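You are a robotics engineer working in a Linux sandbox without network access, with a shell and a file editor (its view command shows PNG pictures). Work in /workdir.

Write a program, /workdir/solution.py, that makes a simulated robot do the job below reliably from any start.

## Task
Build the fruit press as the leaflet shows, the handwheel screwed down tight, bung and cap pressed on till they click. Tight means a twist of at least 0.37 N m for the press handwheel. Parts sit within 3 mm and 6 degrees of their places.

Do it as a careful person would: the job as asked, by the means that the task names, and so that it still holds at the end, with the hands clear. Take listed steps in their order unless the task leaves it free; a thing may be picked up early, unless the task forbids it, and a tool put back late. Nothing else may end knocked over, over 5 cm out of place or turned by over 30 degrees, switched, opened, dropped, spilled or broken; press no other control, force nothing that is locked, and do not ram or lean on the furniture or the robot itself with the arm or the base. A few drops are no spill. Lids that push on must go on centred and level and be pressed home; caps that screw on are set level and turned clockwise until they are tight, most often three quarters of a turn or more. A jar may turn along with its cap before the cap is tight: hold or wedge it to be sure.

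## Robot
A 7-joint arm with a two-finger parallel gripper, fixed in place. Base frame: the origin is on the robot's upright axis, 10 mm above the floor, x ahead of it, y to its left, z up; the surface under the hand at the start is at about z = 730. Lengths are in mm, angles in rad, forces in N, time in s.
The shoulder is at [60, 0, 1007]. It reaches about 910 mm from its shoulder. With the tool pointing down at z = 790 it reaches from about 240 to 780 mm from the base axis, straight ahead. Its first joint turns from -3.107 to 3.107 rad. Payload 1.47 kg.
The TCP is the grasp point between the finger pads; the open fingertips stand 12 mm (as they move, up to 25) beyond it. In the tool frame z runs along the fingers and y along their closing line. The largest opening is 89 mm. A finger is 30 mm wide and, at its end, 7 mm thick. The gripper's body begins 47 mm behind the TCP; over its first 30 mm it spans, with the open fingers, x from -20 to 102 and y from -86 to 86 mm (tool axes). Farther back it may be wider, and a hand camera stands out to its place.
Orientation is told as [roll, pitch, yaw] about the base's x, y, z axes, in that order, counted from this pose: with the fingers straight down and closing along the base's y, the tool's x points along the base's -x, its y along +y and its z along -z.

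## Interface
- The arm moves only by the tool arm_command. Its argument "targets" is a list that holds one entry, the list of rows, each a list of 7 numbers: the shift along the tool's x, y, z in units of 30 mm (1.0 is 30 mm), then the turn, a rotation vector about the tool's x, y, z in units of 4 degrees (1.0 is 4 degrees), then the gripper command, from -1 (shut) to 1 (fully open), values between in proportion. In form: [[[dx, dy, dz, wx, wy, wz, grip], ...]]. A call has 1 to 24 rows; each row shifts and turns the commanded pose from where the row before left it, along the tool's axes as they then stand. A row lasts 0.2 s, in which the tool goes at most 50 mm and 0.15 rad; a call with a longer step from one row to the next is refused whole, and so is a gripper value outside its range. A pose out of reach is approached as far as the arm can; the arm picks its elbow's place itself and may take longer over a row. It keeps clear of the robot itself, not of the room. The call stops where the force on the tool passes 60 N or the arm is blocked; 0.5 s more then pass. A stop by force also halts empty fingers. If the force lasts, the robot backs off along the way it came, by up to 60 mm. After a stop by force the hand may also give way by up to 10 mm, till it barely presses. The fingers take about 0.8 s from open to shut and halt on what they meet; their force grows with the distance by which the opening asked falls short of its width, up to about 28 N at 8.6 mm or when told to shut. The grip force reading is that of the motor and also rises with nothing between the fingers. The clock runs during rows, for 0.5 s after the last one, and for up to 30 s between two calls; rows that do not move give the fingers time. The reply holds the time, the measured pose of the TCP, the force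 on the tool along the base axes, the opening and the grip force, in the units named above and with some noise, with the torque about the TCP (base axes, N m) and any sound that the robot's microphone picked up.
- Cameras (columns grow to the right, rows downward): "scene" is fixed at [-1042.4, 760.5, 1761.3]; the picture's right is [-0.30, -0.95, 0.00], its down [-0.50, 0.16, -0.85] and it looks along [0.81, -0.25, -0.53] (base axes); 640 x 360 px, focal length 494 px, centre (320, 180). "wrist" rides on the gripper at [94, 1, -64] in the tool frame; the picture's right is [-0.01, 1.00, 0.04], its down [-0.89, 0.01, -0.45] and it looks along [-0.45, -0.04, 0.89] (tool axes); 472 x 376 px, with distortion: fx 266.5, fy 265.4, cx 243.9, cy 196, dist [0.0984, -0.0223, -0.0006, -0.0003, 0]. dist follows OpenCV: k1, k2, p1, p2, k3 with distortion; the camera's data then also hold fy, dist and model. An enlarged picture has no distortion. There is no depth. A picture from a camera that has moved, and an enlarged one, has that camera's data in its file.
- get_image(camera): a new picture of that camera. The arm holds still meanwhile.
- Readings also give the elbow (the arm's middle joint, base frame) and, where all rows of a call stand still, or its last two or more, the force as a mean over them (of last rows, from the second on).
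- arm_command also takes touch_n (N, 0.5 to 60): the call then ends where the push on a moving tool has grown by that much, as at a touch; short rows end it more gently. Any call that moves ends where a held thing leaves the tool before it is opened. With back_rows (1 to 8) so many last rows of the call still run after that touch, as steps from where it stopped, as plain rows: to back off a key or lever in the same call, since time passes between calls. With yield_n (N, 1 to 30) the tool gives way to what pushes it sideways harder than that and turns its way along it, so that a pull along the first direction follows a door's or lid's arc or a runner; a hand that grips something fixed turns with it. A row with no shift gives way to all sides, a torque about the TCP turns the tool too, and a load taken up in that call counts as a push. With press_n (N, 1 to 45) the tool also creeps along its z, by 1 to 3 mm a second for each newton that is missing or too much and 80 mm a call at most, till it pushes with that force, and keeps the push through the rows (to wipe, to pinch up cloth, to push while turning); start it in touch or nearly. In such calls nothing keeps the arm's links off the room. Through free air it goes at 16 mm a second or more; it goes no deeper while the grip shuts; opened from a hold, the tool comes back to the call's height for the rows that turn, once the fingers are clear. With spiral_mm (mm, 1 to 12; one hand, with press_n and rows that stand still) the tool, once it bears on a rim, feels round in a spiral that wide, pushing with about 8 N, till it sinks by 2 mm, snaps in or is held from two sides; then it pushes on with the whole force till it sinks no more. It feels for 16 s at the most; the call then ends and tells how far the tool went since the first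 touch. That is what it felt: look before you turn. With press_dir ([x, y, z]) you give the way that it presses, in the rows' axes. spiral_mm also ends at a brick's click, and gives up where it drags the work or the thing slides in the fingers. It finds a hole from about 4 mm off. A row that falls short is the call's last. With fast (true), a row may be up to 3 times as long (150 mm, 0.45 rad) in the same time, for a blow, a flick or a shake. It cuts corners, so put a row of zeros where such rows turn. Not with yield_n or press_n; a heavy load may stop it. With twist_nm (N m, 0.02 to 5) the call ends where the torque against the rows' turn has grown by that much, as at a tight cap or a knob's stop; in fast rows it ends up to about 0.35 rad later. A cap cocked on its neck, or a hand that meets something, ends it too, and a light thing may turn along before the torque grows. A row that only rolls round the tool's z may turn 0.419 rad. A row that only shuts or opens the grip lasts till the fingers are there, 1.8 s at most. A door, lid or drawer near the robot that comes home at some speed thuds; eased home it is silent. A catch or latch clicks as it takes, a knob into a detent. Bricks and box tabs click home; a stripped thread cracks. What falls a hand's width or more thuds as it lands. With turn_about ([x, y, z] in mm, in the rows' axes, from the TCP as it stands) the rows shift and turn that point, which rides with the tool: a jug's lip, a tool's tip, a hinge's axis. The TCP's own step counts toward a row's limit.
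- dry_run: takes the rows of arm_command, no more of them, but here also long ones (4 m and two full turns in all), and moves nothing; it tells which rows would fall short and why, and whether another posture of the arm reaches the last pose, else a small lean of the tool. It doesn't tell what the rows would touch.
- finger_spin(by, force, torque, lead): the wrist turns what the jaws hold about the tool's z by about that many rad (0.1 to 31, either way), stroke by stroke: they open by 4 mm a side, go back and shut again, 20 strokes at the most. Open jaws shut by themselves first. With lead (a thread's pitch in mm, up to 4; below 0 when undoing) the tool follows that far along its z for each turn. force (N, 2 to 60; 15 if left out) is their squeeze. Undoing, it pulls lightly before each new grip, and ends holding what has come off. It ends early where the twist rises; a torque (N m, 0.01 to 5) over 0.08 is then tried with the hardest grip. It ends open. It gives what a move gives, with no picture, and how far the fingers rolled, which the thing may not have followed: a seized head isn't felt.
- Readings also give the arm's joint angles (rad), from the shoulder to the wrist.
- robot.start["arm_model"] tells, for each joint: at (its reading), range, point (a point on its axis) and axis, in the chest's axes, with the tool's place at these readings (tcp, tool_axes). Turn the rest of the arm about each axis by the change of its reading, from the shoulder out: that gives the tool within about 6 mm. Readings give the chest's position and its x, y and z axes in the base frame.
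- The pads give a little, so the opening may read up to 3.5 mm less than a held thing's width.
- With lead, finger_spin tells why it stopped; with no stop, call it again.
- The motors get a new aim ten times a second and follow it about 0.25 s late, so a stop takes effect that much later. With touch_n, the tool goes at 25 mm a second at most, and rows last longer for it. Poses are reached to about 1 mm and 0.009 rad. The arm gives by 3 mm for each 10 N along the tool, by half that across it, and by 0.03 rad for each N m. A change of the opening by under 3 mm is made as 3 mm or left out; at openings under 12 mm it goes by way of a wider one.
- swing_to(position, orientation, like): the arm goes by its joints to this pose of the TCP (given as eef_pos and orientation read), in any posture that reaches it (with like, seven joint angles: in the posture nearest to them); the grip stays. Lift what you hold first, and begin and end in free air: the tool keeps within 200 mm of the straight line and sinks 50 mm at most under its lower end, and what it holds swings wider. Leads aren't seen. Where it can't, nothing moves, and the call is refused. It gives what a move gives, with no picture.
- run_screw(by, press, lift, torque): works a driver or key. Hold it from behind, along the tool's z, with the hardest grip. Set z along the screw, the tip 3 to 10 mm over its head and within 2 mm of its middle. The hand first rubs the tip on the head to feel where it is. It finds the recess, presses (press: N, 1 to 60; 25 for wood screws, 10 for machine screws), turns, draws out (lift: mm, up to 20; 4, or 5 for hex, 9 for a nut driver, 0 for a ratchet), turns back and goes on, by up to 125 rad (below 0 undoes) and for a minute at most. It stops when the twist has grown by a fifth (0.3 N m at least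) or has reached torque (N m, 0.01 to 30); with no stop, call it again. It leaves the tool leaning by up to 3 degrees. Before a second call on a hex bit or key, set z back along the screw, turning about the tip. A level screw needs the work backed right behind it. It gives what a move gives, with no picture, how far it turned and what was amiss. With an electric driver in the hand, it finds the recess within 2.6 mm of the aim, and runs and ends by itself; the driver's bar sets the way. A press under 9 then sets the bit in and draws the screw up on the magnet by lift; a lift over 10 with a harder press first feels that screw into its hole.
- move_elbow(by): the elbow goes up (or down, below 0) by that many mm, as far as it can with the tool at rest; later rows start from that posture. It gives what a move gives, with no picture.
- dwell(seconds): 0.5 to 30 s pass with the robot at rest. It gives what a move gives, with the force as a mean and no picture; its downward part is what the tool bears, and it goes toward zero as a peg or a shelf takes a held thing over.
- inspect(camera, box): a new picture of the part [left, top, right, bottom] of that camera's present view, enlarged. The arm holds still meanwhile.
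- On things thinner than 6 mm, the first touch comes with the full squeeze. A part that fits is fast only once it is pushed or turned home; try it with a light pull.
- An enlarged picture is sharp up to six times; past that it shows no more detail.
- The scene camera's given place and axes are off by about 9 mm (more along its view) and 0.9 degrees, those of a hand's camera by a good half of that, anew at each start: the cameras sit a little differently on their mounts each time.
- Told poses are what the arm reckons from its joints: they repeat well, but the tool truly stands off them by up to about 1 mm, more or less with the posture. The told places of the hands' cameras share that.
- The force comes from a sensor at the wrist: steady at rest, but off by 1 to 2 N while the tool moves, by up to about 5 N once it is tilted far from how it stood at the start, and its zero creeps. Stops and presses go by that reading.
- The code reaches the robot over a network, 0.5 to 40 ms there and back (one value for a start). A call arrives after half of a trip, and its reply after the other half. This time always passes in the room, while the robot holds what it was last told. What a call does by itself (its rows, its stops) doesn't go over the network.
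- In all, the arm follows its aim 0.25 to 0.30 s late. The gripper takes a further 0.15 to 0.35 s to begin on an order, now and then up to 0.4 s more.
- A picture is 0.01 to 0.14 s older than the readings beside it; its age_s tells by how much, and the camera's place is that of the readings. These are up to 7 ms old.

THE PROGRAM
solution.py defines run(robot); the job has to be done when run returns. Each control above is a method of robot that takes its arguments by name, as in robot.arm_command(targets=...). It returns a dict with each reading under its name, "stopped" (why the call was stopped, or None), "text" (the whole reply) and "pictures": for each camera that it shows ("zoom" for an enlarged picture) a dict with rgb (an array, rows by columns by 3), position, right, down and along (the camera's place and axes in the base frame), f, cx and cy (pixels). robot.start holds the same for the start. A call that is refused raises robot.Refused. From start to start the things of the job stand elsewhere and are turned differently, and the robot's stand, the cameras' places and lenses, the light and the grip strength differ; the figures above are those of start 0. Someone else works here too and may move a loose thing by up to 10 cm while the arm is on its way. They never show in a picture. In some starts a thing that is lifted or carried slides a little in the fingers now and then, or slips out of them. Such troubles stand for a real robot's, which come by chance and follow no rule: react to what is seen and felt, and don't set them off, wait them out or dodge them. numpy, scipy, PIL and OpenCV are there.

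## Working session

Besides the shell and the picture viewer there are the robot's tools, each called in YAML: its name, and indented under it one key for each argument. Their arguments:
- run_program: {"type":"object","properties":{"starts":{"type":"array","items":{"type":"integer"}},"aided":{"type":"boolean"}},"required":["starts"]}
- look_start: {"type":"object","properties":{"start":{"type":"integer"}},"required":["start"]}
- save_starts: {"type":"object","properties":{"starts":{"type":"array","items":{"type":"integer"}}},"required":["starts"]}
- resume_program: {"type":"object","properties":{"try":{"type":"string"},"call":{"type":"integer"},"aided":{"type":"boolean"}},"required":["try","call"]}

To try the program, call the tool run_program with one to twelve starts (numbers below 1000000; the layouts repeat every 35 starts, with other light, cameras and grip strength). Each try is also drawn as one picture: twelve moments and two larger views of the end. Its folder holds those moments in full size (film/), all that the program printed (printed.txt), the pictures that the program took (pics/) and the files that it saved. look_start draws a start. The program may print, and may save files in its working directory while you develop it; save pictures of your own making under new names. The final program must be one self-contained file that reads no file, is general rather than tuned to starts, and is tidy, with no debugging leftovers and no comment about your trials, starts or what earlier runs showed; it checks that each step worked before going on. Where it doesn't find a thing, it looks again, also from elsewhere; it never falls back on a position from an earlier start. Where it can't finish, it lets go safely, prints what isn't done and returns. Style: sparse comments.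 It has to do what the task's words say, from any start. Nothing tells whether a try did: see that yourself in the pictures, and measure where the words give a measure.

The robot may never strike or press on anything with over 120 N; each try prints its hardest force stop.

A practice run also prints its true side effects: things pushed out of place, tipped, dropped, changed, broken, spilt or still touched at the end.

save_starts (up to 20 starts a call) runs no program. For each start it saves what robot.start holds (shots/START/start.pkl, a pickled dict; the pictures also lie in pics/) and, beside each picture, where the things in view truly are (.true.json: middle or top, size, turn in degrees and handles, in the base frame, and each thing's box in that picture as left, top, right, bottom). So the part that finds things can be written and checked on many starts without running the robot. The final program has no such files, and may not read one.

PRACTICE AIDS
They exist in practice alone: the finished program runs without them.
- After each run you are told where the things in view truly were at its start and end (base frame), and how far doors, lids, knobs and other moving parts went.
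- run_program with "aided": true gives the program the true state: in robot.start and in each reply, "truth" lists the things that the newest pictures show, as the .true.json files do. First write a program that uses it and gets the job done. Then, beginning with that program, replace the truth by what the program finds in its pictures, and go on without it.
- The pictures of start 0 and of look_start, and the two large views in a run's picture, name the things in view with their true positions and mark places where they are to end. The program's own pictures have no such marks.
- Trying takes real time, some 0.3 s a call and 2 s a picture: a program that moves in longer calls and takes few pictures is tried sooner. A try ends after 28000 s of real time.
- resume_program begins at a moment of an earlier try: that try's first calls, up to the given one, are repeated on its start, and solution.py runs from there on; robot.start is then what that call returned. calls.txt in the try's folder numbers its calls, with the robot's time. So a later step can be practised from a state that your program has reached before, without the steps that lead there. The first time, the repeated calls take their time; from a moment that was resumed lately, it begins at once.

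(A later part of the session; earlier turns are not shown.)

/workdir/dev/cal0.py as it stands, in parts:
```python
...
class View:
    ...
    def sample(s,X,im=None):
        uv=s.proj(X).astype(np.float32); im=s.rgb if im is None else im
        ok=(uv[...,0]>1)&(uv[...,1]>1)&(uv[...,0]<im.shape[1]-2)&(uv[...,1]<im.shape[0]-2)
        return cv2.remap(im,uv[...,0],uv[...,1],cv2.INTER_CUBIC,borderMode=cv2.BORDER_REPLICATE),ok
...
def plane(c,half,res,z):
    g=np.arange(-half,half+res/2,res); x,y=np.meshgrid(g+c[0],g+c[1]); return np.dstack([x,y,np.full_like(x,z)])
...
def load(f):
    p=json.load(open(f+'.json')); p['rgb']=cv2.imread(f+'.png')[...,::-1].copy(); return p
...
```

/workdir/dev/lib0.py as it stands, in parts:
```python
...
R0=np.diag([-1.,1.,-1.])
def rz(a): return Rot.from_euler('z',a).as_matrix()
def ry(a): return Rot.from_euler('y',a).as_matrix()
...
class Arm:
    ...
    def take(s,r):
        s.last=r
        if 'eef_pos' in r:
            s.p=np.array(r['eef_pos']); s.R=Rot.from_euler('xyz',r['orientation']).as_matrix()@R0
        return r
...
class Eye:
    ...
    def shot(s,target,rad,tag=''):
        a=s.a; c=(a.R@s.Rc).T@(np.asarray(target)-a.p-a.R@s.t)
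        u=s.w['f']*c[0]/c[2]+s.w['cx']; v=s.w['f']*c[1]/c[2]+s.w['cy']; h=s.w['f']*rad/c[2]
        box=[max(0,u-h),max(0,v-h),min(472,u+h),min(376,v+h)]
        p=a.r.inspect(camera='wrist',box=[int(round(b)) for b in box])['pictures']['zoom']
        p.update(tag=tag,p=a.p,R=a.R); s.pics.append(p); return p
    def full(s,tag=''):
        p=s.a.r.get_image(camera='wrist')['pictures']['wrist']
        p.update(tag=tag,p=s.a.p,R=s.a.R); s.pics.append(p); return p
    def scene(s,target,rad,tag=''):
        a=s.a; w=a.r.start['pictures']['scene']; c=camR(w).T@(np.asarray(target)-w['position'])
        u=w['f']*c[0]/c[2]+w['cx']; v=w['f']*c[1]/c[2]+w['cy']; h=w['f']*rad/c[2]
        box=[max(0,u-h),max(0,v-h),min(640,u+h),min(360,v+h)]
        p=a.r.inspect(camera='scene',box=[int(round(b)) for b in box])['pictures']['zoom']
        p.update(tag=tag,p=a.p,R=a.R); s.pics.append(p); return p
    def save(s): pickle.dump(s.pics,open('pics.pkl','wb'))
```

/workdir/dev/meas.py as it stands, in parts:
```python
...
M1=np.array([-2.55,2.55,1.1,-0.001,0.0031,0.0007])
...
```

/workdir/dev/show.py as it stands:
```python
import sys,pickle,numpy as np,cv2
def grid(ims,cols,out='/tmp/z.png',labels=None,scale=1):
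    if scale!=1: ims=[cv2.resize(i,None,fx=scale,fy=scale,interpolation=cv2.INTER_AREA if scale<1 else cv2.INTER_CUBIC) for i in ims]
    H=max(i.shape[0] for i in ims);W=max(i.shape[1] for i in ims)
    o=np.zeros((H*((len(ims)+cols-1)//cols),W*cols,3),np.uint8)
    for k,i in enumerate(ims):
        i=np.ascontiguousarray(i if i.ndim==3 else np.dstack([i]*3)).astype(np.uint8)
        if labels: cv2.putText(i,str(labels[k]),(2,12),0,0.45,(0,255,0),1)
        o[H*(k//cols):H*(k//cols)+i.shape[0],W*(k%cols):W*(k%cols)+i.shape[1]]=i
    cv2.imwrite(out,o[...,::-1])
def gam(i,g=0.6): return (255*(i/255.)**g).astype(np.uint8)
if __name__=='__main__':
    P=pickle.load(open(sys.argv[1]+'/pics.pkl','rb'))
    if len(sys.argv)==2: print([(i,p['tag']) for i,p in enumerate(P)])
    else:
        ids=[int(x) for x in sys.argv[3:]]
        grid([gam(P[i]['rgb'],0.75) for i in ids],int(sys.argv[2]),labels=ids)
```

View /tmp/z.png

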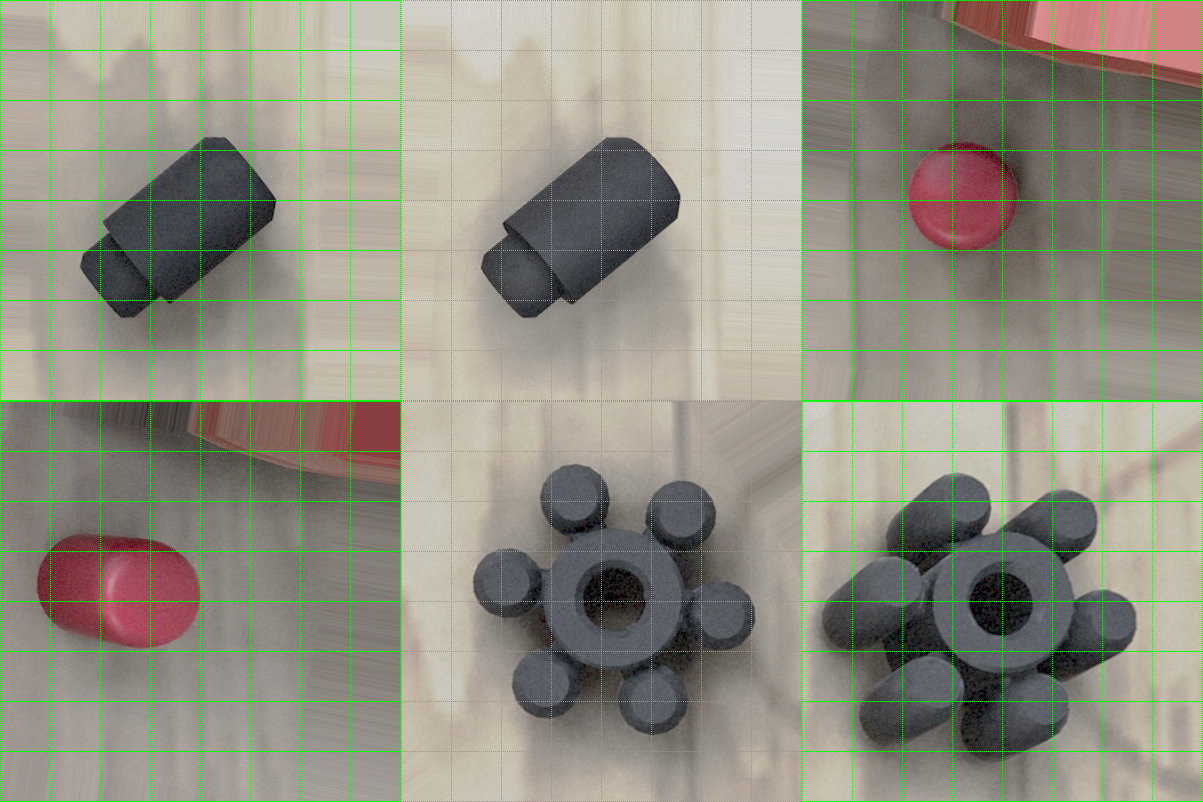

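run_program:
  starts: [1]

```text
start 1: the program ran to its end; ended at 38 s after 35 calls; force stops 0; side effects: none; picture: runs/009_start1/film.png
truly, at the start (base frame, mm): oak stave middle [492.0, 366.0, 800.0], turned 160.0 degrees; oak stave middle [478.0, 326.0, 800.0], turned 160.0 degrees; oak stave middle [463.0, 285.0, 800.0], turned 160.0 degrees; oak stave middle [449.0, 245.0, 800.0], turned 160.0 degrees; oak stave middle [434.0, 205.0, 800.0], turned 160.0 degrees; oak stave middle [554.0, 344.0, 800.0], turned 160.0 degrees; oak stave middle [539.0, 304.0, 800.0], turned 160.0 degrees; oak stave middle [525.0, 263.0, 800.0], turned 160.0 degrees; oak stave middle [510.0, 223.0, 800.0], turned 160.0 degrees; oak stave middle [495.0, 182.0, 800.0], turned 160.0 degrees; basket hoop middle [458.0, -304.0, 758.0], turned 29.0 degrees; drain grid middle [462.0, -535.0, 756.0], turned -179.0 degrees; pressing plate middle [647.0, -251.0, 779.0], turned -10.0 degrees; pressing block middle [614.0, -372.0, 758.0], turned 0.0 degrees; pressing block middle [653.0, -510.0, 758.0], turned -29.0 degrees; thrust ring middle [420.0, 112.0, 752.0], turned -149.0 degrees
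truly, at the end (base frame, mm): oak stave middle [492.0, 366.0, 800.0], turned 160.0 degrees; oak stave middle [478.0, 326.0, 800.0], turned 160.0 degrees; oak stave middle [463.0, 285.0, 800.0], turned 160.0 degrees; oak stave middle [449.0, 245.0, 800.0], turned 160.0 degrees; oak stave middle [434.0, 205.0, 800.0], turned 160.0 degrees; oak stave middle [554.0, 344.0, 800.0], turned 160.0 degrees; oak stave middle [539.0, 304.0, 800.0], turned 160.0 degrees; oak stave middle [525.0, 263.0, 800.0], turned 160.0 degrees; oak stave middle [510.0, 223.0, 800.0], turned 160.0 degrees; oak stave middle [495.0, 182.0, 800.0], turned 160.0 degrees; basket hoop middle [458.0, -304.0, 758.0], turned 29.0 degrees; drain grid middle [462.0, -535.0, 756.0], turned -179.0 degrees; pressing plate middle [647.0, -251.0, 779.0], turned -10.0 degrees; pressing block middle [614.0, -372.0, 758.0], turned 0.0 degrees; thrust ring middle [420.0, 112.0, 752.0], turned -149.0 degrees; press handwheel middle [722.0, -420.0, 757.0], turned 129.0 degrees
.213, -0.005, 0.995, 0.171] 14.9
 [ 450. -200.  933.] [-0.3  0.4 -0.1] [-2.  1.  3.] [-0.431, -0.066, -0.042, 2.218, -0.005, 0.99, 0.171] 15.7
 [ 450. -200.  932.] [-0.2  0.3 -0.1] [-3. -0.  3.] [-0.431, -0.066, -0.042, 2.22, -0.005, 0.986, 0.171] 16.4
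 [ 450. -200.  931.] [ 0.   0.3 -0.3] [-3. -0.  3.] [-0.431, -0.065, -0.042, 2.222, -0.005, 0.983, 0.171] 17.2
 [ 450. -200.  930.] [0.  0.3 0.7] [-3. -0.  3.] [-0.431, -0.065, -0.042, 2.222, -0.005, 0.983, 0.171] 17.9
 [ 450. -200.  930.] [-0.2  0.5 -0.2] [-3. -0.  3.] [-0.431, -0.063, -0.042, 2.224, -0.005, 0.979, 0.171] 18.7
 [ 450.3 -200.   930. ] [-0.4  0.5 -0.1] [-3. -0.  3.] [-0.431, -0.063, -0.042, 2.224, -0.005, 0.979, 0.171] 19.4
 [ 450.6 -200.   930. ] [-0.7  0.5 -0.1] [-3. -0.  3.] [-0.431, -0.063, -0.042, 2.224, -0.005, 0.979, 0.171] 20.2
 [ 450.9 -200.   930. ] [ 0.6  0.3 -0.1] [-3. -0.  3.] [-0.429, -0.059, -0.04, 2.218, -0.003, 0.979, 0.171] 20.9
 [ 451.2 -200.   930. ] [ 0.3  0.2 -0.1] [-3. -0.  3.] [-0.429, -0.059, -0.042, 2.22, -0.005, 0.979, 0.171] 21.7
 [ 451.5 -200.   930. ] [-0.1  0.2 -0.1] [-3. -0.  3.] [-0.429, -0.059, -0.042, 2.22, -0.005, 0.979, 0.171] 22.4
 [ 451.8 -200.   930. ] [-0.3  0.2 -0.1] [-3. -0.  3.] [-0.429, -0.059, -0.042, 2.22, -0.005, 0.979, 0.171] 23.2
 [ 452.1 -200.   930. ] [-0.6  0.2 -0.1] [-3. -0.  3.] [-0.429, -0.059, -0.042, 2.22, -0.005, 0.979, 0.171] 23.9
 [ 450. -200.  950.] [-0.6  0.7  0.1] [-1. -2.  3.] [-0.429, -0.089, -0.042, 2.19, -0.005, 1.038, 0.171] 24.7
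slow [ 450. -200.  930.] [0.  0.3 0.3] [-3. -0.  3.] [-0.428, -0.063, -0.044, 2.222, -0.005, 0.981, 0.171] 27.2
 [ 450. -200.  950.] [-0.3  0.3  0.6] [-1. -2.  3.] [-0.428, -0.087, -0.045, 2.189, -0.005, 1.038, 0.171] 28.0
slow [ 450. -200.  930.] [-0.3  0.3  0.3] [-3. -0.  3.] [-0.426, -0.065, -0.047, 2.224, -0.005, 0.981, 0.171] 30.6
 [ 450. -200.  950.] [0.1 0.2 0.8] [-2. -2.  1.] [-0.424, -0.087, -0.047, 2.187, -0.005, 1.038, 0.171] 31.3
slow [ 450. -200.  930.] [-0.2  0.6  0.2] [-3. -0.  3.] [-0.424, -0.063, -0.049, 2.224, -0.005, 0.981, 0.171] 33.9
 [ 450. -200.  950.] [-0.3  0.2  0.2] [-1. -2.  1.] [-0.422, -0.087, -0.049, 2.189, -0.007, 1.038, 0.171] 34.6
touch [ 450. -200.  930.] [-0.4  0.5 -0.1] [-2.  1.  3.] [-0.421, -0.065, -0.051, 2.224, -0.005, 0.981, 0.171] 36.0
 [ 450. -200.  950.] [-1.1  0.2 -0.2] [-1. -2.  3.] [-0.421, -0.089, -0.052, 2.19, -0.007, 1.037, 0.171] 36.7
touch [ 450. -200.  930.] [-0.5  1.  -0.2] [-2.  1.  3.] [-0.419, -0.065, -0.052, 2.225, -0.005, 0.981, 0.171] 38.1
```

```bash
cd /workdir
cat > dev/lib1.py <<'E'
np.set_printoptions(suppress=True,linewidth=150,precision=1)
def wrap(a): return (a+np.pi)%(2*np.pi)-np.pi
def tool(yaw,lean=0): return rz(yaw)@ry(lean)@R0
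def split(p,R):
    z=R[:,2]; ax=np.cross([0,0,-1.],z); n=np.linalg.norm(ax); t=ax/n*np.arctan2(n,-z[2]) if n>1e-9 else ax
    Y=Rot.from_rotvec(-t).as_matrix()@R@R0; az=np.arctan2(p[1],p[0]-60)
    return np.r_[az,np.hypot(p[0]-60,p[1]),p[2],wrap(np.arctan2(Y[1,0],Y[0,0])-az-np.pi),(rz(-az)@t)[:2]]
def join(c):
    return np.array([60+c[1]*np.cos(c[0]),c[1]*np.sin(c[0]),c[2]]),Rot.from_rotvec(rz(c[0])@[c[4],c[5],0]).as_matrix()@rz(c[3]+c[0]+np.pi)@R0
Z=np.array([0,0,1.])
class Arm2(Arm):
    def __init__(s,robot):
        super().__init__(robot); s.cp,s.cR=s.p.copy(),s.R.copy()
    def follow(s,poses,step=40,say=None,**k):
        rows=[]
        for p,R in poses:
            s.p,s.R=s.cp,s.cR; rows+=s.rows(p,R,step); s.cp,s.cR=np.array(p,float),R
        for i in range(0,len(rows),24):
            r=s.take(s.r.arm_command(targets=[rows[i:i+24]],**k))
            if r['stopped']: break
        g=1 if r['stopped'] or 'press_n' in k or np.linalg.norm(s.p-s.cp)>2.5 else .25
        s.cp=s.cp+g*(s.p-s.cp); s.cR=Rot.from_rotvec(g*Rot.from_matrix(s.R@s.cR.T).as_rotvec()).as_matrix()@s.cR
        if say or r['stopped']: s.say(say)
        return r
    def say(s,t):
        r=s.last; known={'text','t','eef_pos','orientation','ft_force','moment','width','grasp_force','joint angles','elbow',"joints allow a turn about the tool's z of",'chest position','chest axes','pictures','truth'}
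        print(t,r.get('eef_pos'),'F',r.get('ft_force'),'M',r.get('moment'),'w',r.get('width'),{k:v for k,v in r.items() if k not in known and v is not None})
    def to(s,p,R=None,**k): return s.follow([(p,s.cR if R is None else R)],**k)
    def fly(s,p,R,z):
        a,b=split(s.cp,s.cR),split(p,R); a2,b2=a.copy(),b.copy(); a2[2]=max(z,a[2]); b2[2]=max(z,b[2])
        for c in (a2,b2): c[1]=min(c[1],620)
        n=int(max(abs(b2-a2)/[.07,40,40,.1,.1,.1]))+1
        return s.follow([join(a2+(b2-a2)*t) for t in np.linspace(0,1,n+1)]+[(p,R)])
    def jaws(s,w,say=None):
        s.grip=float(np.clip(w/44.5-1,-1,1)); r=s.take(s.r.arm_command(targets=[[[0,0,0,0,0,0,s.grip]]*2]))
        if say: s.say(say)
    def exact(s,p,R,tip=np.zeros(3),tol=.3):
        s.to(p,R)
        for i in range(5):
            e=p+R@tip-s.p-s.R@tip
            if np.linalg.norm(e[:2])<tol: break
            s.to(s.cp+e*[.7,.7,0])
        return p+R@tip-s.p-s.R@tip
ZT=748.1;S=1.022;B=np.array([609.5,-34.3,ZT]);BY=np.radians(170.76)
def u(a): return np.array([np.cos(a),np.sin(a),0])
E
cat > dev/e5.py <<'E'
def run(robot):
    a=Arm2(robot); e=Eye(a)
    # fingertip length by opening
    a.fly(np.array([430,-120,ZT+50]),tool(2.8),950)
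    for w in (89,50,25,0):
        a.jaws(w); a.to([430,-120,ZT+30]); a.to([430,-120,ZT+5],step=1,touch_n=2,say='tip'); a.to([430,-120,ZT+40])
    a.jaws(24)
    lean=np.radians(25); G=np.array([4,0,6.])
    R=tool(np.radians(160.2),lean); top=np.array([434,205,846.])
    a.fly(top-R@G+40*Z,R,1030); print(a.exact(top-R@G,R,G)); e.full('pre'); a.jaws(0,'grip'); 
    tip=a.R.T@(top-92*Z-a.p); tip[1]=0; Rh=a.R.T@tool(np.radians(160.2)); print(tip)
    a.to(a.cp+40*Z,say='lift')
    k=5; sock=B+57*S*u(BY+k*np.pi/5)+49.1*Z; yaw=BY+k*np.pi/5+np.pi/2; R=tool(yaw,lean)
    a.fly(sock+20*Z-R@tip,R,1070)
    e.full('over'); e.shot(sock,25,'over'); e.scene(a.p,110)
    for dr,dt in ((0,0),(.7,0),(-.7,0),(1.3,0),(-1.3,0),(2,0),(-2,0),(0,.7),(0,-.7),(0,1.3),(0,-1.3),(0,2),(0,-2),(0,0)):
        q=sock+dr*u(yaw-np.pi/2)+dt*u(yaw)
        a.exact(q+3*Z-R@tip,R,tip); d0=rz(np.pi/2-yaw)@(a.p+a.R@tip-sock)
        if dr==dt==0: e.shot(sock,25,'near')
        r=a.take(a.r.arm_command(targets=[[[*(R.T@-Z*1/30),0,0,0,-1]]*20],touch_n=4)); a.cp=a.p.copy()
        print(dr,dt,d0,rz(np.pi/2-yaw)@(a.p+a.R@tip-sock),rz(np.pi/2-yaw)@r['ft_force'],bool(r['stopped']))
        if dr==dt==0: e.shot(sock,25,'in');e.scene(a.p,70)
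        last=a.cp.copy(); a.to(a.cp+Z*(sock[2]+4-(a.p+a.R@tip)[2]))
    a.to(last,step=1,touch_n=4); a.jaws(22,'open'); a.to(a.cp+60*Z); e.scene(sock+50*Z,70)
    e.save()
E
cat dev/lib0.py dev/lib1.py dev/e5.py > solution.py
```

```text
(no output)
```

run_program:
  starts: [1]

```text
start 1: the program ran to its end; ended at 174 s after 134 calls; force stops 0; side effects: none; picture: runs/010_start1/film.png
truly, at the start (base frame, mm): oak stave middle [492.0, 366.0, 800.0], turned 160.0 degrees; oak stave middle [478.0, 326.0, 800.0], turned 160.0 degrees; oak stave middle [463.0, 285.0, 800.0], turned 160.0 degrees; oak stave middle [449.0, 245.0, 800.0], turned 160.0 degrees; oak stave middle [434.0, 205.0, 800.0], turned 160.0 degrees; oak stave middle [554.0, 344.0, 800.0], turned 160.0 degrees; oak stave middle [539.0, 304.0, 800.0], turned 160.0 degrees; oak stave middle [525.0, 263.0, 800.0], turned 160.0 degrees; oak stave middle [510.0, 223.0, 800.0], turned 160.0 degrees; oak stave middle [495.0, 182.0, 800.0], turned 160.0 degrees; basket hoop middle [458.0, -304.0, 758.0], turned 29.0 degrees; drain grid middle [462.0, -535.0, 756.0], turned -179.0 degrees; pressing plate middle [647.0, -251.0, 779.0], turned -10.0 degrees; pressing block middle [614.0, -372.0, 758.0], turned 0.0 degrees; pressing block middle [653.0, -510.0, 758.0], turned -29.0 degrees; thrust ring middle [420.0, 112.0, 752.0], turned -149.0 degrees
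truly, at the end (base frame, mm): oak stave middle [492.0, 366.0, 800.0], turned 160.0 degrees; oak stave middle [478.0, 326.0, 800.0], turned 160.0 degrees; oak stave middle [463.0, 285.0, 800.0], turned 160.0 degrees; oak stave middle [449.0, 245.0, 800.0], turned 160.0 degrees; oak stave middle [667.0, -44.0, 829.0], turned 81.0 degrees; oak stave middle [554.0, 344.0, 800.0], turned 160.0 degrees; oak stave middle [539.0, 304.0, 800.0], turned 160.0 degrees; oak stave middle [525.0, 263.0, 800.0], turned 160.0 degrees; oak stave middle [510.0, 223.0, 800.0], turned 160.0 degrees; oak stave middle [496.0, 182.0, 800.0], turned 160.0 degrees; basket hoop middle [458.0, -304.0, 758.0], turned 29.0 degrees; drain grid middle [462.0, -535.0, 756.0], turned -179.0 degrees; pressing plate middle [647.0, -251.0, 779.0], turned -10.0 degrees; pressing block middle [614.0, -372.0, 758.0], turned 0.0 degrees; pressing block middle [653.0, -510.0, 758.0], turned -29.0 degrees; thrust ring middle [420.0, 112.0, 752.0], turned -149.0 degrees
anged by as much as was asked; the commanded pose now lies on the row's line, as far along as the tool got"}
tip [430.0, -120.5, 771.4] F [0.2, -0.1, 0.2] M [0.02, 0.03, 0.0] w 50.0 {'stopped': "stopped in row 9: the force on the tool changed by as much as was asked; the commanded pose now lies on the row's line, as far along as the tool got", 'stopped in row 9': "the force on the tool changed by as much as was asked; the commanded pose now lies on the row's line, as far along as the tool got"}
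tip [429.6, -119.7, 773.6] F [0.3, -0.3, 0.5] M [0.03, 0.02, 0.0] w 24.8 {'stopped': "stopped in row 7: the force on the tool changed by as much as was asked; the commanded pose now lies on the row's line, as far along as the tool got", 'stopped in row 7': "the force on the tool changed by as much as was asked; the commanded pose now lies on the row's line, as far along as the tool got"}
tip [430.7, -120.2, 772.6] F [0.3, -0.1, 0.7] M [0.01, 0.04, 0.0] w 0.0 {'stopped': "stopped in row 7: the force on the tool changed by as much as was asked; the commanded pose now lies on the row's line, as far along as the tool got", 'stopped in row 7': "the force on the tool changed by as much as was asked; the commanded pose now lies on the row's line, as far along as the tool got"}
[ 0.2 -1.   0.3]
grip [428.0, 208.0, 849.4] F [0.3, -0.3, 0.4] M [0.05, 0.07, 0.01] w 10.4 {'mean force': [0.24, -0.24, 0.47]}
[-34.2   0.   89.3]
lift [428.0, 206.9, 889.6] F [0.4, -0.8, 0.3] M [0.11, 0.09, 0.02] w 10.4 {}
0 0 [ 0.6 -0.   2.5] [  0.1  -0.4 -14.8] [ 0.1 -0.1  1. ] True
0.7 0 [0.8 0.2 3.7] [  0.5  -0.6 -14.9] [-1.1 -0.1  3.6] False
-0.7 0 [-0.8  0.7  1.8] [ -0.7  -0.2 -14.6] [ 0.  -0.3  0.8] True
1.3 0 [0.9 0.4 2.5] [ 0.7 -0.2 -2.9] [-0.   0.2  0.1] True
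-1.3 0 [-1.  -0.1  2.7] [ -0.8  -0.4 -14.7] [0.6 0.2 3.8] False
2 0 [ 2.1 -0.2  1.2] [ 1.7  0.4 -2.4] [-0.9 -0.1  1. ] True
-2 0 [-2.   0.7  2.9] [ -0.9  -0.1 -14.6] [ 0.3 -0.2  3.8] False
0 0.7 [-0.1  0.7  1.5] [  0.    0.6 -14.6] [ 0.1 -0.4  1.1] True
0 -0.7 [ 0.3 -0.6  2.8] [  0.   -0.4 -14.7] [-0.2  1.2  3. ] False
0 1.3 [-0.3  1.3  3.8] [  0.4   0.5 -14.8] [-0.4 -0.4  2.7] False
0 -1.3 [ 1.1 -1.5  2.4] [  0.3  -0.4 -14.7] [0.1 1.1 0. ] True
0 2 [-0.1  3.   2.7] [  0.1   0.4 -14.7] [-0.1 -1.7  0.4] True
0 -2 [-0.1 -1.7  3.2] [ 1.  -1.  -2.5] [0.2 0.2 0.6] True
0 0 [-0.7 -0.6  2.5] [  0.5  -0.7 -14.6] [-0.1  0.5  3.2] False
open [669.2, -38.1, 878.5] F [0.0, -0.1, 0.4] M [0.1, -0.01, 0.01] w 22.0 {'mean force': [-0.57, 0.4, 0.57]}
```

```bash
cd /workdir; head -1 runs/010_start1/printed.txt | cut -c1-100; python3 dev/show.py runs/010_start1 3 0 1 3 4 5 6
```

```text
tip [431.1, -119.9, 761.0] F [0.2, 0.0, 0.6] M [0.01, 0.01, -0.01] w 88.8 {'stopped': "stopped in ro
```

View /tmp/z.png

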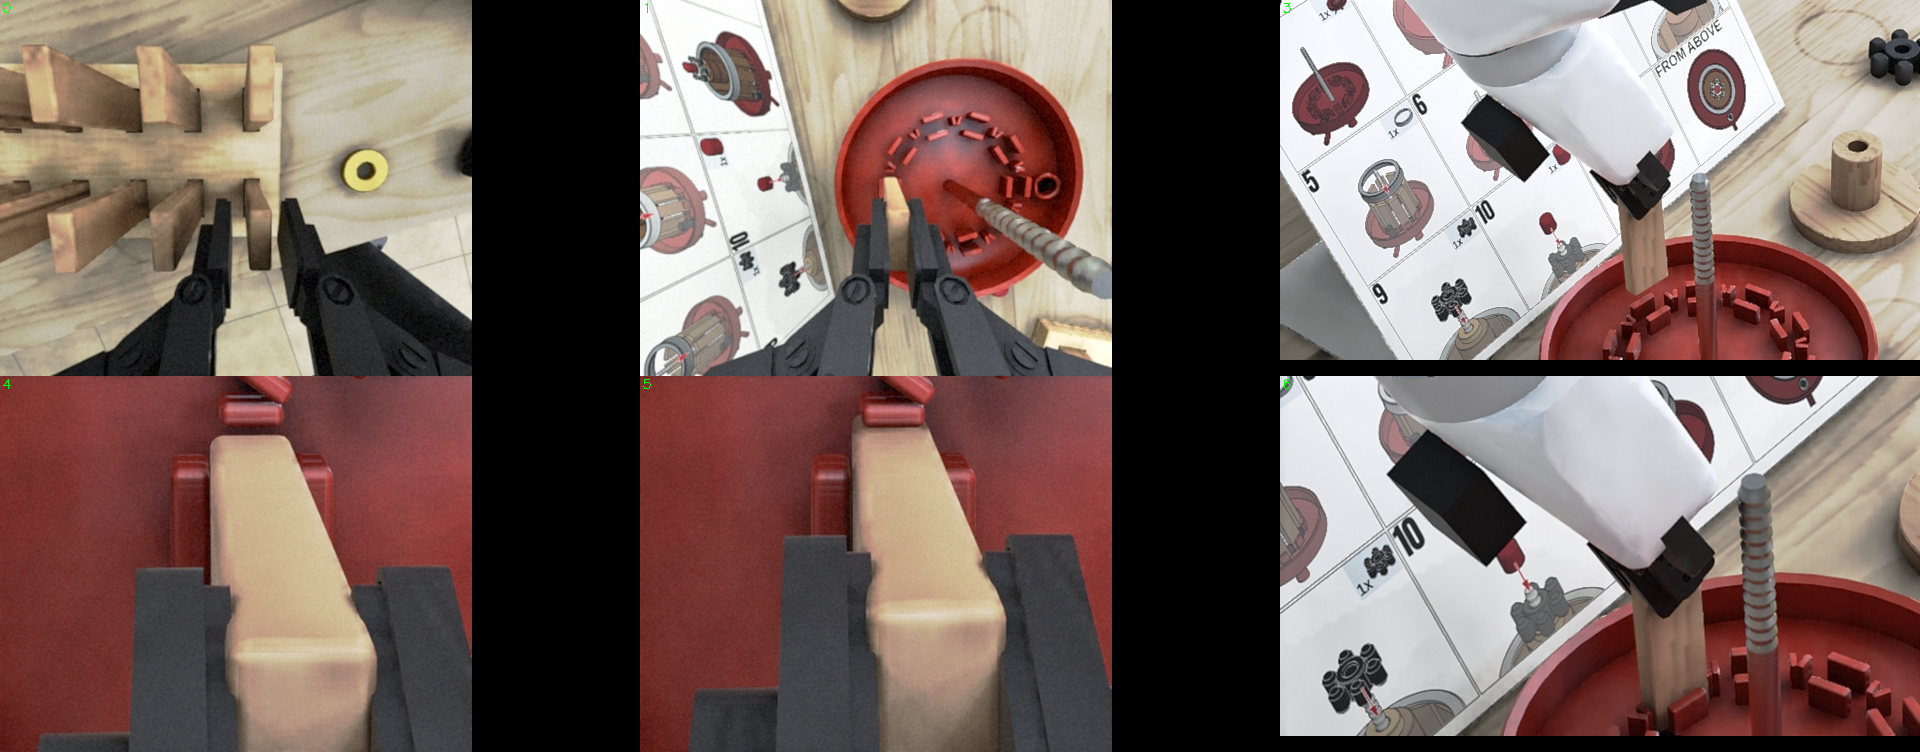

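```bash
cd /workdir
python3 - <<'E'
s=open('dev/lib1.py').read()
s=s.replace("{k:v for k,v in r.items() if k not in known and v is not None}","{k:(v[:60] if k=='stopped' else v) for k,v in r.items() if k not in known and v is not None and not k.startswith('stopped ') and k!='mean force'}")
s+='''
def tipz(w): return np.interp(w,[25,50,70,89],[25.5,23.3,19.3,12.9])
def corner(w,lean,depth):
    R=tool(0,lean); return np.array([-15*np.clip(lean/.5,-1,1),0,tipz(w)])+R.T@Z*depth
'''
open('dev/lib1.py','w').write(s)
E
cat > dev/e6.py <<'E'
def run(robot):
    a=Arm2(robot); e=Eye(a); rad=np.radians
    def pick(P,R,G,w,z=950):
        a.jaws(w); a.fly(P-R@G+40*Z,R,z); a.to(P-R@G,step=10); a.jaws(0,'grip'); g=a.R.T@(P-a.p); g[1]=0; a.to(a.cp+40*Z,step=15,say='lift'); return g
    c=np.array([407.6,25.2,ZT+10.5]); d=np.arctan2(.632,-.775)
    g=pick(c,tool(d),np.array([0,0,17.]),36)
    c=np.array([430,-120,ZT+10.5]); d=rad(45); R=tool(d)
    a.fly(c-R@g+20*Z,R,900); a.to(c-R@g-2*Z,step=2,touch_n=3); a.jaws(36); a.to(a.cp+60*Z)
    R=tool(d+np.pi,rad(57)); g=pick(c,R,corner(21,rad(57),8.5)+R.T@u(d)*0,36,900); e.scene(a.p,80); e.full()
    foot=g+R.T@u(d)*23.8; R=tool(d+np.pi,rad(-33)); c[2]=ZT
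    a.fly(c-R@foot+20*Z,R,850); a.to(c-R@foot-2*Z,step=1.5,touch_n=3); e.scene(a.p,110); a.jaws(36); a.to(a.cp+60*Z)
    R=tool(BY-rad(90)); g=pick(c+38.5*Z,R,np.array([0,0,9.]),36,850); foot=g+[0,0,38.5]
    D=B+83.7*S*u(BY)+44.6*S*Z
    a.fly(D-R@foot+15*Z,R,880); e.scene(a.p,90); a.to(D-R@foot-12*Z,step=1,touch_n=6); print(a.p+R@foot-D)
    for f in (15,30,45):
        r=a.follow([(a.cp,a.cR)]*4,press_n=f,say='press'); print(a.p+R@foot-D)
    a.jaws(30); a.to(a.cp+150*Z); e.scene(D,50)
    top=B+188.4*S*Z
    def thread(P,w,h,depth,down,lean=rad(30)):
        az=np.arctan2(P[1],P[0]-60); R=tool(az+np.pi,lean)
        g=pick(np.array([*P,ZT+h]),R,corner(w,lean,depth),w+14,1050); R=tool(np.pi,lean)
        a.fly(top+(h+12)*Z-R@g,R,top[2]+h+50); e.full(); a.to(top+(h-10)*Z-R@g,step=2,touch_n=5,say='on'); a.to(top-down*Z-R@g,step=5,touch_n=5,say='down'); print('top at',(a.p+R@g-B)/S)
        e.scene(a.p,90);a.jaws(w+10,'rel'); a.to([*a.cp[:2],top[2]+50])
    thread((461.5,-535.9),24,16.3,11,95)
    lean=rad(25); G=np.array([4,0,6.])
    T=[(434.3,204.7),(449,245),(463,285),(478,326),(492,366),(495.4,182.4),(510,223),(525,263),(539,304),(554,344)]
    for k in range(10):
        R=tool(rad(160.2),lean); g=pick(np.array([*T[k],846]),R,G,24,1000); tip=g-R.T@Z*92
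        sock=B+57*S*u(BY+k*np.pi/5)+49.1*Z; yaw=BY+k*np.pi/5+np.pi/2
        if np.cos(yaw)>0: yaw+=np.pi
        R=tool(yaw,lean); a.fly(sock+10*Z-R@tip,R,1060)
        for dx,dy in ((0,0),(1,0),(-1,0),(0,1),(0,-1)):
            q=sock+[dx,dy,0]; a.to(q+3*Z-R@tip); a.to(q-17*Z-R@tip,step=1.5,touch_n=5); z=a.p+a.R@tip-sock; print(k,z)
            if z[2]<-10: break
        a.jaws(22); a.to([*a.cp[:2],990])
    e.scene(B+100*Z,120)
    e.save()
E
cat dev/lib0.py dev/lib1.py dev/e6.py > solution.py
```

```text
(no output)
```

run_program:
  starts: [1]

```text
start 1: the program ran to its end; ended at 329 s after 160 calls; force stops 0; side effects: none; picture: runs/011_start1/film.png
truly, at the start (base frame, mm): oak stave middle [492.0, 366.0, 800.0], turned 160.0 degrees; oak stave middle [478.0, 326.0, 800.0], turned 160.0 degrees; oak stave middle [463.0, 285.0, 800.0], turned 160.0 degrees; oak stave middle [449.0, 245.0, 800.0], turned 160.0 degrees; oak stave middle [434.0, 205.0, 800.0], turned 160.0 degrees; oak stave middle [554.0, 344.0, 800.0], turned 160.0 degrees; oak stave middle [539.0, 304.0, 800.0], turned 160.0 degrees; oak stave middle [525.0, 263.0, 800.0], turned 160.0 degrees; oak stave middle [510.0, 223.0, 800.0], turned 160.0 degrees; oak stave middle [495.0, 182.0, 800.0], turned 160.0 degrees; basket hoop middle [458.0, -304.0, 758.0], turned 29.0 degrees; drain grid middle [462.0, -535.0, 756.0], turned -179.0 degrees; pressing plate middle [647.0, -251.0, 779.0], turned -10.0 degrees; pressing block middle [614.0, -372.0, 758.0], turned 0.0 degrees; pressing block middle [653.0, -510.0, 758.0], turned -29.0 degrees; thrust ring middle [420.0, 112.0, 752.0], turned -149.0 degrees
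truly, at the end (base frame, mm): oak stave middle [650.0, -75.0, 829.0], turned -135.0 degrees; oak stave middle [619.0, -91.0, 829.0], turned -171.0 degrees; oak stave middle [583.0, -86.0, 829.0], turned 153.0 degrees; oak stave middle [557.0, -61.0, 829.0], turned 117.0 degrees; oak stave middle [546.0, 133.0, 753.0], turned 91.0 degrees; oak stave middle [568.0, 7.0, 829.0], turned -135.0 degrees; oak stave middle [600.0, 24.0, 829.0], turned -171.0 degrees; oak stave middle [636.0, 18.0, 829.0], turned 153.0 degrees; oak stave middle [662.0, -8.0, 829.0], turned 117.0 degrees; oak stave middle [667.0, -43.0, 829.0], turned -99.0 degrees; basket hoop middle [458.0, -304.0, 758.0], turned 29.0 degrees; drain grid middle [609.0, -34.0, 791.0], turned -122.0 degrees; pressing plate middle [647.0, -251.0, 779.0], turned -10.0 degrees; pressing block middle [614.0, -372.0, 758.0], turned 0.0 degrees; pressing block middle [653.0, -510.0, 758.0], turned -29.0 degrees; thrust ring middle [420.0, 112.0, 752.0], turned -149.0 degrees
[577.4, -82.6, 890.6] F [-0.1, -0.2, 0.6] M [0.01, 0.07, 0.0] w 10.4 {'stopped': 'stopped in row 7: the force on the tool changed by as much a'}
2 [-0.   0.3 -2.5]
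None [577.7, -82.7, 890.6] F [0.0, -0.2, 0.5] M [0.07, 0.1, 0.01] w 10.4 {'stopped': 'stopped in row 7: the force on the tool changed by as much a'}
2 [ 0.2  0.3 -2.5]
2 [ -0.5  -0.2 -14.5]
grip [472.3, 327.9, 849.2] F [0.4, -0.1, 0.5] M [0.03, 0.06, 0.0] w 10.4 {}
lift [471.4, 327.7, 888.9] F [0.2, -0.2, 0.0] M [0.03, 0.04, 0.0] w 10.4 {}
None [611.9, -92.8, 878.2] F [0.2, -0.5, 0.6] M [0.03, 0.08, 0.02] w 10.4 {'stopped': 'stopped in row 14: the force on the tool changed by as much '}
3 [ -0.2  -0.1 -14.2]
grip [485.4, 367.6, 849.8] F [0.2, -0.2, 0.2] M [0.02, 0.04, 0.01] w 10.4 {}
lift [485.5, 367.3, 890.4] F [0.3, -0.1, -0.1] M [0.01, 0.05, 0.0] w 10.4 {}
None [645.6, -80.9, 878.5] F [-0.2, -0.6, 0.5] M [-0.11, 0.09, -0.01] w 10.4 {'stopped': 'stopped in row 14: the force on the tool changed by as much '}
4 [ -0.5  -0.6 -14.5]
grip [489.9, 184.3, 849.8] F [0.3, 0.2, 0.2] M [-0.02, 0.04, -0.02] w 10.4 {}
lift [489.4, 184.4, 889.9] F [0.2, 0.2, 0.0] M [-0.02, 0.06, -0.02] w 10.4 {}
None [666.3, -49.4, 878.2] F [0.0, -1.0, 0.5] M [-0.19, 0.02, -0.02] w 10.4 {'stopped': 'stopped in row 14: the force on the tool changed by as much '}
5 [  0.1  -0.7 -14.9]
grip [503.9, 225.1, 850.3] F [0.4, 0.1, 0.0] M [0.0, 0.05, -0.01] w 10.4 {}
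lift [503.2, 224.9, 890.7] F [0.1, 0.2, 0.1] M [-0.02, 0.03, -0.02] w 10.4 {}
6 [  0.6   0.3 -14.3]
grip [519.3, 264.8, 847.6] F [0.3, 0.2, 0.1] M [-0.03, 0.05, -0.01] w 10.0 {}
lift [519.2, 264.9, 888.8] F [0.3, 0.4, 0.0] M [-0.05, 0.06, -0.04] w 10.4 {}
None [631.3, 20.2, 876.7] F [0.2, 0.3, 0.4] M [-0.04, 0.04, -0.02] w 10.4 {'stopped': 'stopped in row 14: the force on the tool changed by as much '}
7 [  0.2   0.  -14.1]
grip [533.9, 306.1, 850.0] F [0.2, 0.2, 0.2] M [-0.02, 0.05, -0.01] w 10.4 {}
lift [533.8, 305.8, 889.5] F [0.1, 0.4, 0.0] M [-0.05, 0.04, -0.04] w 10.4 {}
None [594.5, 21.8, 878.7] F [0.0, 0.4, 0.9] M [-0.08, 0.03, -0.03] w 10.4 {'stopped': 'stopped in row 14: the force on the tool changed by as much '}
8 [ -0.5  -0.5 -14.5]
grip [547.6, 346.3, 849.4] F [0.0, 0.4, 0.0] M [-0.04, 0.01, -0.02] w 10.0 {}
lift [547.4, 346.2, 888.5] F [-0.2, 0.5, -0.1] M [-0.07, 0.02, -0.03] w 10.4 {}
None [563.6, 2.0, 877.9] F [-1.1, -0.8, 0.4] M [-0.17, 0.13, -0.02] w 10.4 {'stopped': 'stopped in row 14: the force on the tool changed by as much '}
9 [ -0.2  -0.6 -14.7]
```

```bash
cd /workdir; head -36 runs/011_start1/printed.txt | cut -c1-210 | sed "s/the force on the tool changed by as much//"; python3 dev/show.py runs/011_start1 4 0 1 2 3 4 5 6 7; python3 -c "
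import cv2;i=cv2.imread('/tmp/z.png');cv2.imwrite('/tmp/z.png',cv2.resize(i,None,fx=.75,fy=.75,interpolation=cv2.INTER_AREA))"
```

```text
grip [407.5, 25.4, 775.4] F [0.2, 0.0, 0.2] M [0.0, 0.04, 0.0] w 0.0 {}
lift [407.2, 25.6, 816.0] F [0.0, 0.2, 0.0] M [-0.02, -0.01, 0.0] w 0.0 {}
grip [419.9, -129.8, 776.4] F [0.6, -0.5, 0.2] M [-0.07, 0.09, 0.07] w 0.0 {}
lift [420.1, -129.6, 816.9] F [0.6, -0.8, 0.3] M [-0.05, 0.09, 0.08] w 0.0 {}
None [443.3, -107.3, 789.9] F [0.1, -0.1, 0.4] M [0.1, -0.02, 0.01] w 0.0 {'stopped': 'stopped in row 14:  '}
grip [429.0, -120.4, 796.0] F [0.3, 0.0, 0.3] M [0.0, 0.05, 0.0] w 0.0 {}
lift [430.0, -120.3, 835.6] F [0.1, -0.1, 0.2] M [0.02, 0.02, -0.01] w 0.0 {}
[  0.7   0.2 -12.8]
press [525.2, -21.1, 817.8] F [-7.8, -0.2, 17.0] M [0.15, 0.13, 0.04] w 0.0 {}
[  0.2   0.  -23.8]
press [525.5, -21.1, 817.8] F [-14.7, 1.2, 30.0] M [-0.24, 0.31, -0.05] w 0.0 {}
[  0.5   0.  -23.8]
press [526.0, -21.2, 817.9] F [-21.5, 0.8, 46.6] M [0.04, 0.58, 0.07] w 0.0 {}
[  1.   -0.1 -23.7]
grip [461.6, -535.8, 783.5] F [0.1, 0.0, 0.2] M [0.04, 0.07, 0.0] w 24.0 {}
lift [461.2, -535.6, 824.0] F [0.4, -0.3, -0.5] M [0.11, 0.08, -0.01] w 24.0 {}
on [609.3, -34.2, 966.8] F [0.6, 0.0, -0.7] M [-0.02, 0.12, -0.01] w 24.0 {}
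down [609.0, -34.0, 889.7] F [-2.1, -0.3, 0.2] M [0.02, -0.04, 0.0] w 24.0 {'stopped': 'stopped in row 18:  '}
top at [ -0.5   0.3 119.9]
rel [609.1, -34.1, 889.7] F [0.4, -0.2, 0.4] M [0.01, 0.09, 0.0] w 33.6 {}
grip [428.2, 206.9, 849.2] F [0.5, -0.3, 0.5] M [0.07, 0.1, 0.01] w 10.0 {}
lift [428.3, 206.6, 889.0] F [0.5, -0.2, -0.1] M [0.03, 0.09, -0.01] w 10.4 {}
None [507.0, 100.3, 1060.3] F [0.2, -0.3, 0.4] M [0.02, 0.03, 0.0] w 0.0 {'stopped': 'stopped in row 18: the held thing left the tool; the command', 'heard': 'thud'}
0 [-16.9 -15.  -15.4]
grip [443.7, 247.7, 849.5] F [0.1, -0.4, 0.6] M [0.07, 0.06, 0.02] w 10.4 {}
lift [443.4, 247.3, 890.1] F [0.2, -0.5, 0.1] M [0.08, 0.06, 0.02] w 10.4 {}
None [555.2, -55.4, 878.4] F [-0.2, 0.0, 0.9] M [0.07, 0.0, 0.02] w 10.4 {'stopped': 'stopped in row 14:  '}
1 [  0.6  -0.2 -14.3]
grip [457.0, 287.4, 849.9] F [0.1, -0.2, 0.5] M [0.03, 0.06, 0.0] w 10.4 {}
lift [456.9, 287.1, 889.9] F [0.1, -0.6, -0.2] M [0.06, 0.04, 0.02] w 10.4 {}
None [577.4, -82.6, 890.6] F [-0.1, -0.2, 0.6] M [0.01, 0.07, 0.0] w 10.4 {'stopped': 'stopped in row 7:  a'}
2 [-0.   0.3 -2.5]
None [577.7, -82.7, 890.6] F [0.0, -0.2, 0.5] M [0.07, 0.1, 0.01] w 10.4 {'stopped': 'stopped in row 7:  a'}
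2 [ 0.2  0.3 -2.5]
2 [ -0.5  -0.2 -14.5]
grip [472.3, 327.9, 849.2] F [0.4, -0.1, 0.5] M [0.03, 0.06, 0.0] w 10.4 {}
```

View /tmp/z.png

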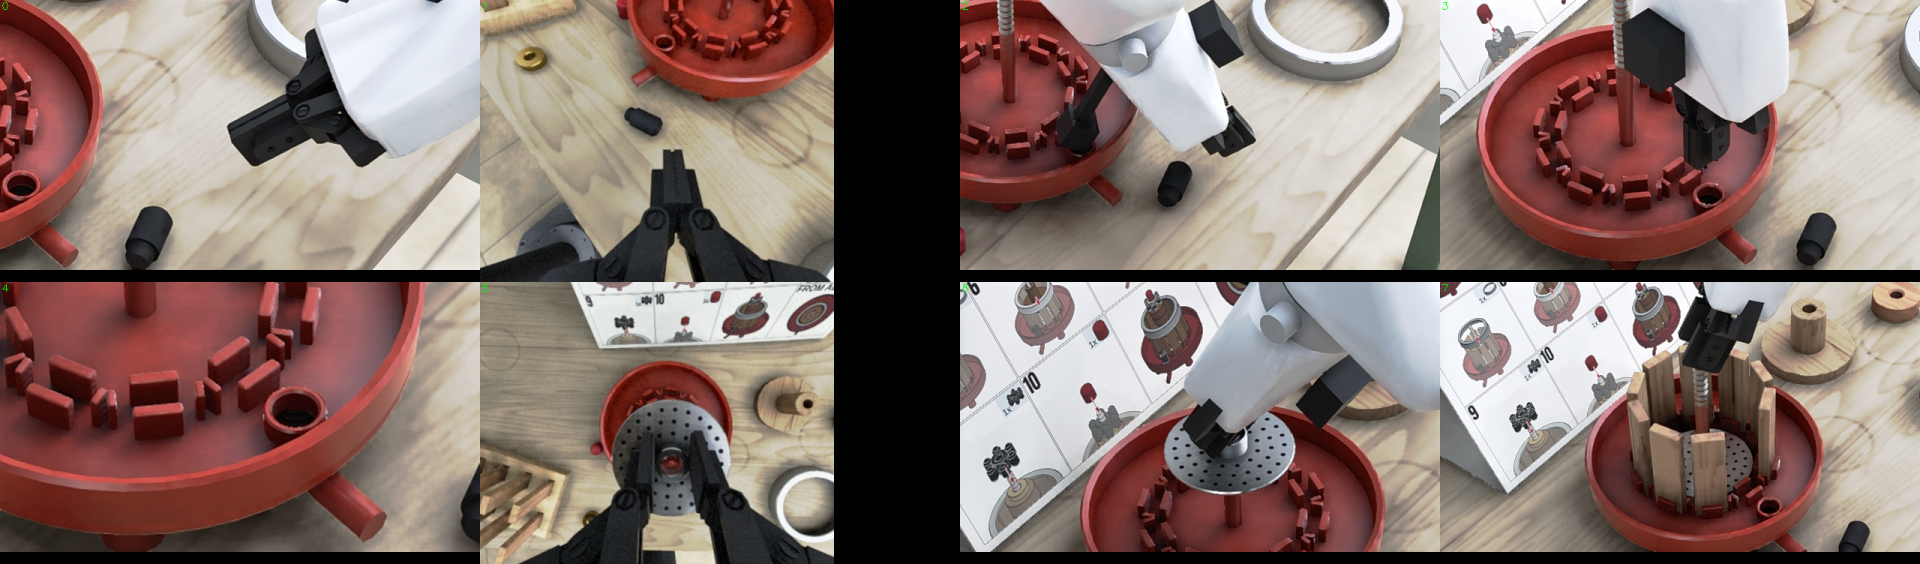

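```bash
cd /workdir; tail -2 runs/011_start1/calls.txt; grep -n "" runs/011_start1/calls.txt | sed -n '48,58p'; cat > /tmp/a.py <<'E'
import sys; sys.path.insert(0,'dev')
from meas import *
P=pickle.load(open('runs/011_start1/pics.pkl','rb'))
v=View(P[1],M1); X=plane([470,-70],60,.25,758.6); im=v.sample(X)[0]; m=(im.max(2)<55).astype(np.uint8)
n,l,st,c=cv2.connectedComponentsWithStats(m)
for k in range(1,n):
    if st[k,4]>2000:
        p=X[l==k][:,:2]; print(st[k,4]/16,p.mean(0),np.linalg.eigh(np.cov(p.T))[1][:,1])
E
python3 /tmp/a.py
cat > dev/e7.py <<'E'
def run(robot):
    a=Arm2(robot); rad=np.radians
    import pickle
    s0=pickle.load(open('/workdir/shots/1/start.pkl','rb'))
    class F: start=s0
    b=Arm(F); e=Eye(b); e.a=a; robot.start['pictures']=s0['pictures']
    a.grip=-.5
    def pick(P,R,G,w,z=1000):
        a.jaws(w); a.fly(P-R@G+40*Z,R,z); e.full(); a.to(P-R@G,step=10); a.jaws(0,'grip'); g=a.R.T@(P-a.p); g[1]=0; a.to(a.cp+40*Z,step=15,say='lift'); return g
    top=B+188.4*S*Z
    def thread(P,w,h,depth,down,lean=rad(34)):
        az=np.arctan2(P[1],P[0]-60); R=tool(az+np.pi,lean)
        g=pick(np.array([*P,ZT+h]),R,corner(w,lean,depth),w+14); R=tool(np.pi,lean)
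        a.fly(top+(h+12)*Z-R@g,R,top[2]+h+50); a.to(top+(h-10)*Z-R@g,step=2,touch_n=5,say='on'); a.to(top-down*Z-R@g,step=5,touch_n=5,say='down'); print('top at',(a.p+R@g-B)/S)
        a.jaws(w+10); a.to([*a.cp[:2],top[2]+50])
    R=tool(np.pi); H=np.array([458.5,-304.8,769.1]); P=H+63*R[:,1]
    g=pick(P,R,np.array([0,0,25.5-10]),30); g[1]-=63
    Q=B+(124.2+3)*S*Z
    a.fly(top+35*Z-R@g,R,1000); e.full(); e.scene(a.p,100); a.to(Q+25*Z-R@g,step=10); a.to(Q-R@g,step=2,touch_n=5,say='hoop'); print(a.p+R@g-Q); a.jaws(26); a.to([*a.cp[:2],top[2]+50]); e.scene(Q,100)
    thread((646.8,-251.6),38,61,15,100)
    thread((613.8,-372.4),52,20.4,15,100)
    thread((653,-510.5),52,20.4,15,100)
    thread((420.7,113),35,8.2,7,100,lean=0)
    W=np.array([721.6,-420.3,ZT+18.4]); R=tool(rad(129)); g=pick(W,R,np.array([0,0,23-14]),66); R=tool(np.pi)
    a.fly(top+30*Z-R@g,R,1010); e.full(); a.to(top-R@g,step=1.5,touch_n=4,say='wheel');print(a.p+R@g-top); e.scene(top,60)
    for i in range(6):
        r=a.take(robot.finger_spin(by=12,force=25,torque=.45,lead=3)); a.say('spin')
    a.cp,a.cR=a.p,a.R; a.grip=.6; a.to(a.cp+60*Z); e.scene(top,60)
    e.save()
E
cat dev/lib0.py dev/lib1.py dev/e7.py > solution.py
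```

```text
159 328.7 s arm_command
160 328.7 s inspect
48:48 99.2 s arm_command
49:49 99.3 s inspect
50:50 100.6 s arm_command
51:51 101.8 s arm_command
52:52 103.1 s arm_command
53:53 106.5 s arm_command
54:54 108.0 s arm_command
55:55 109.6 s arm_command
56:56 110.7 s arm_command
57:57 114.8 s arm_command
58:58 116.5 s arm_command
1201.125 [ 435.26 -115.95] [-0.95 -0.33]
506.375 [512.44 -51.61] [-0.3   0.95]
875.0625 [457.58 -56.78] [-0.22  0.97]
```

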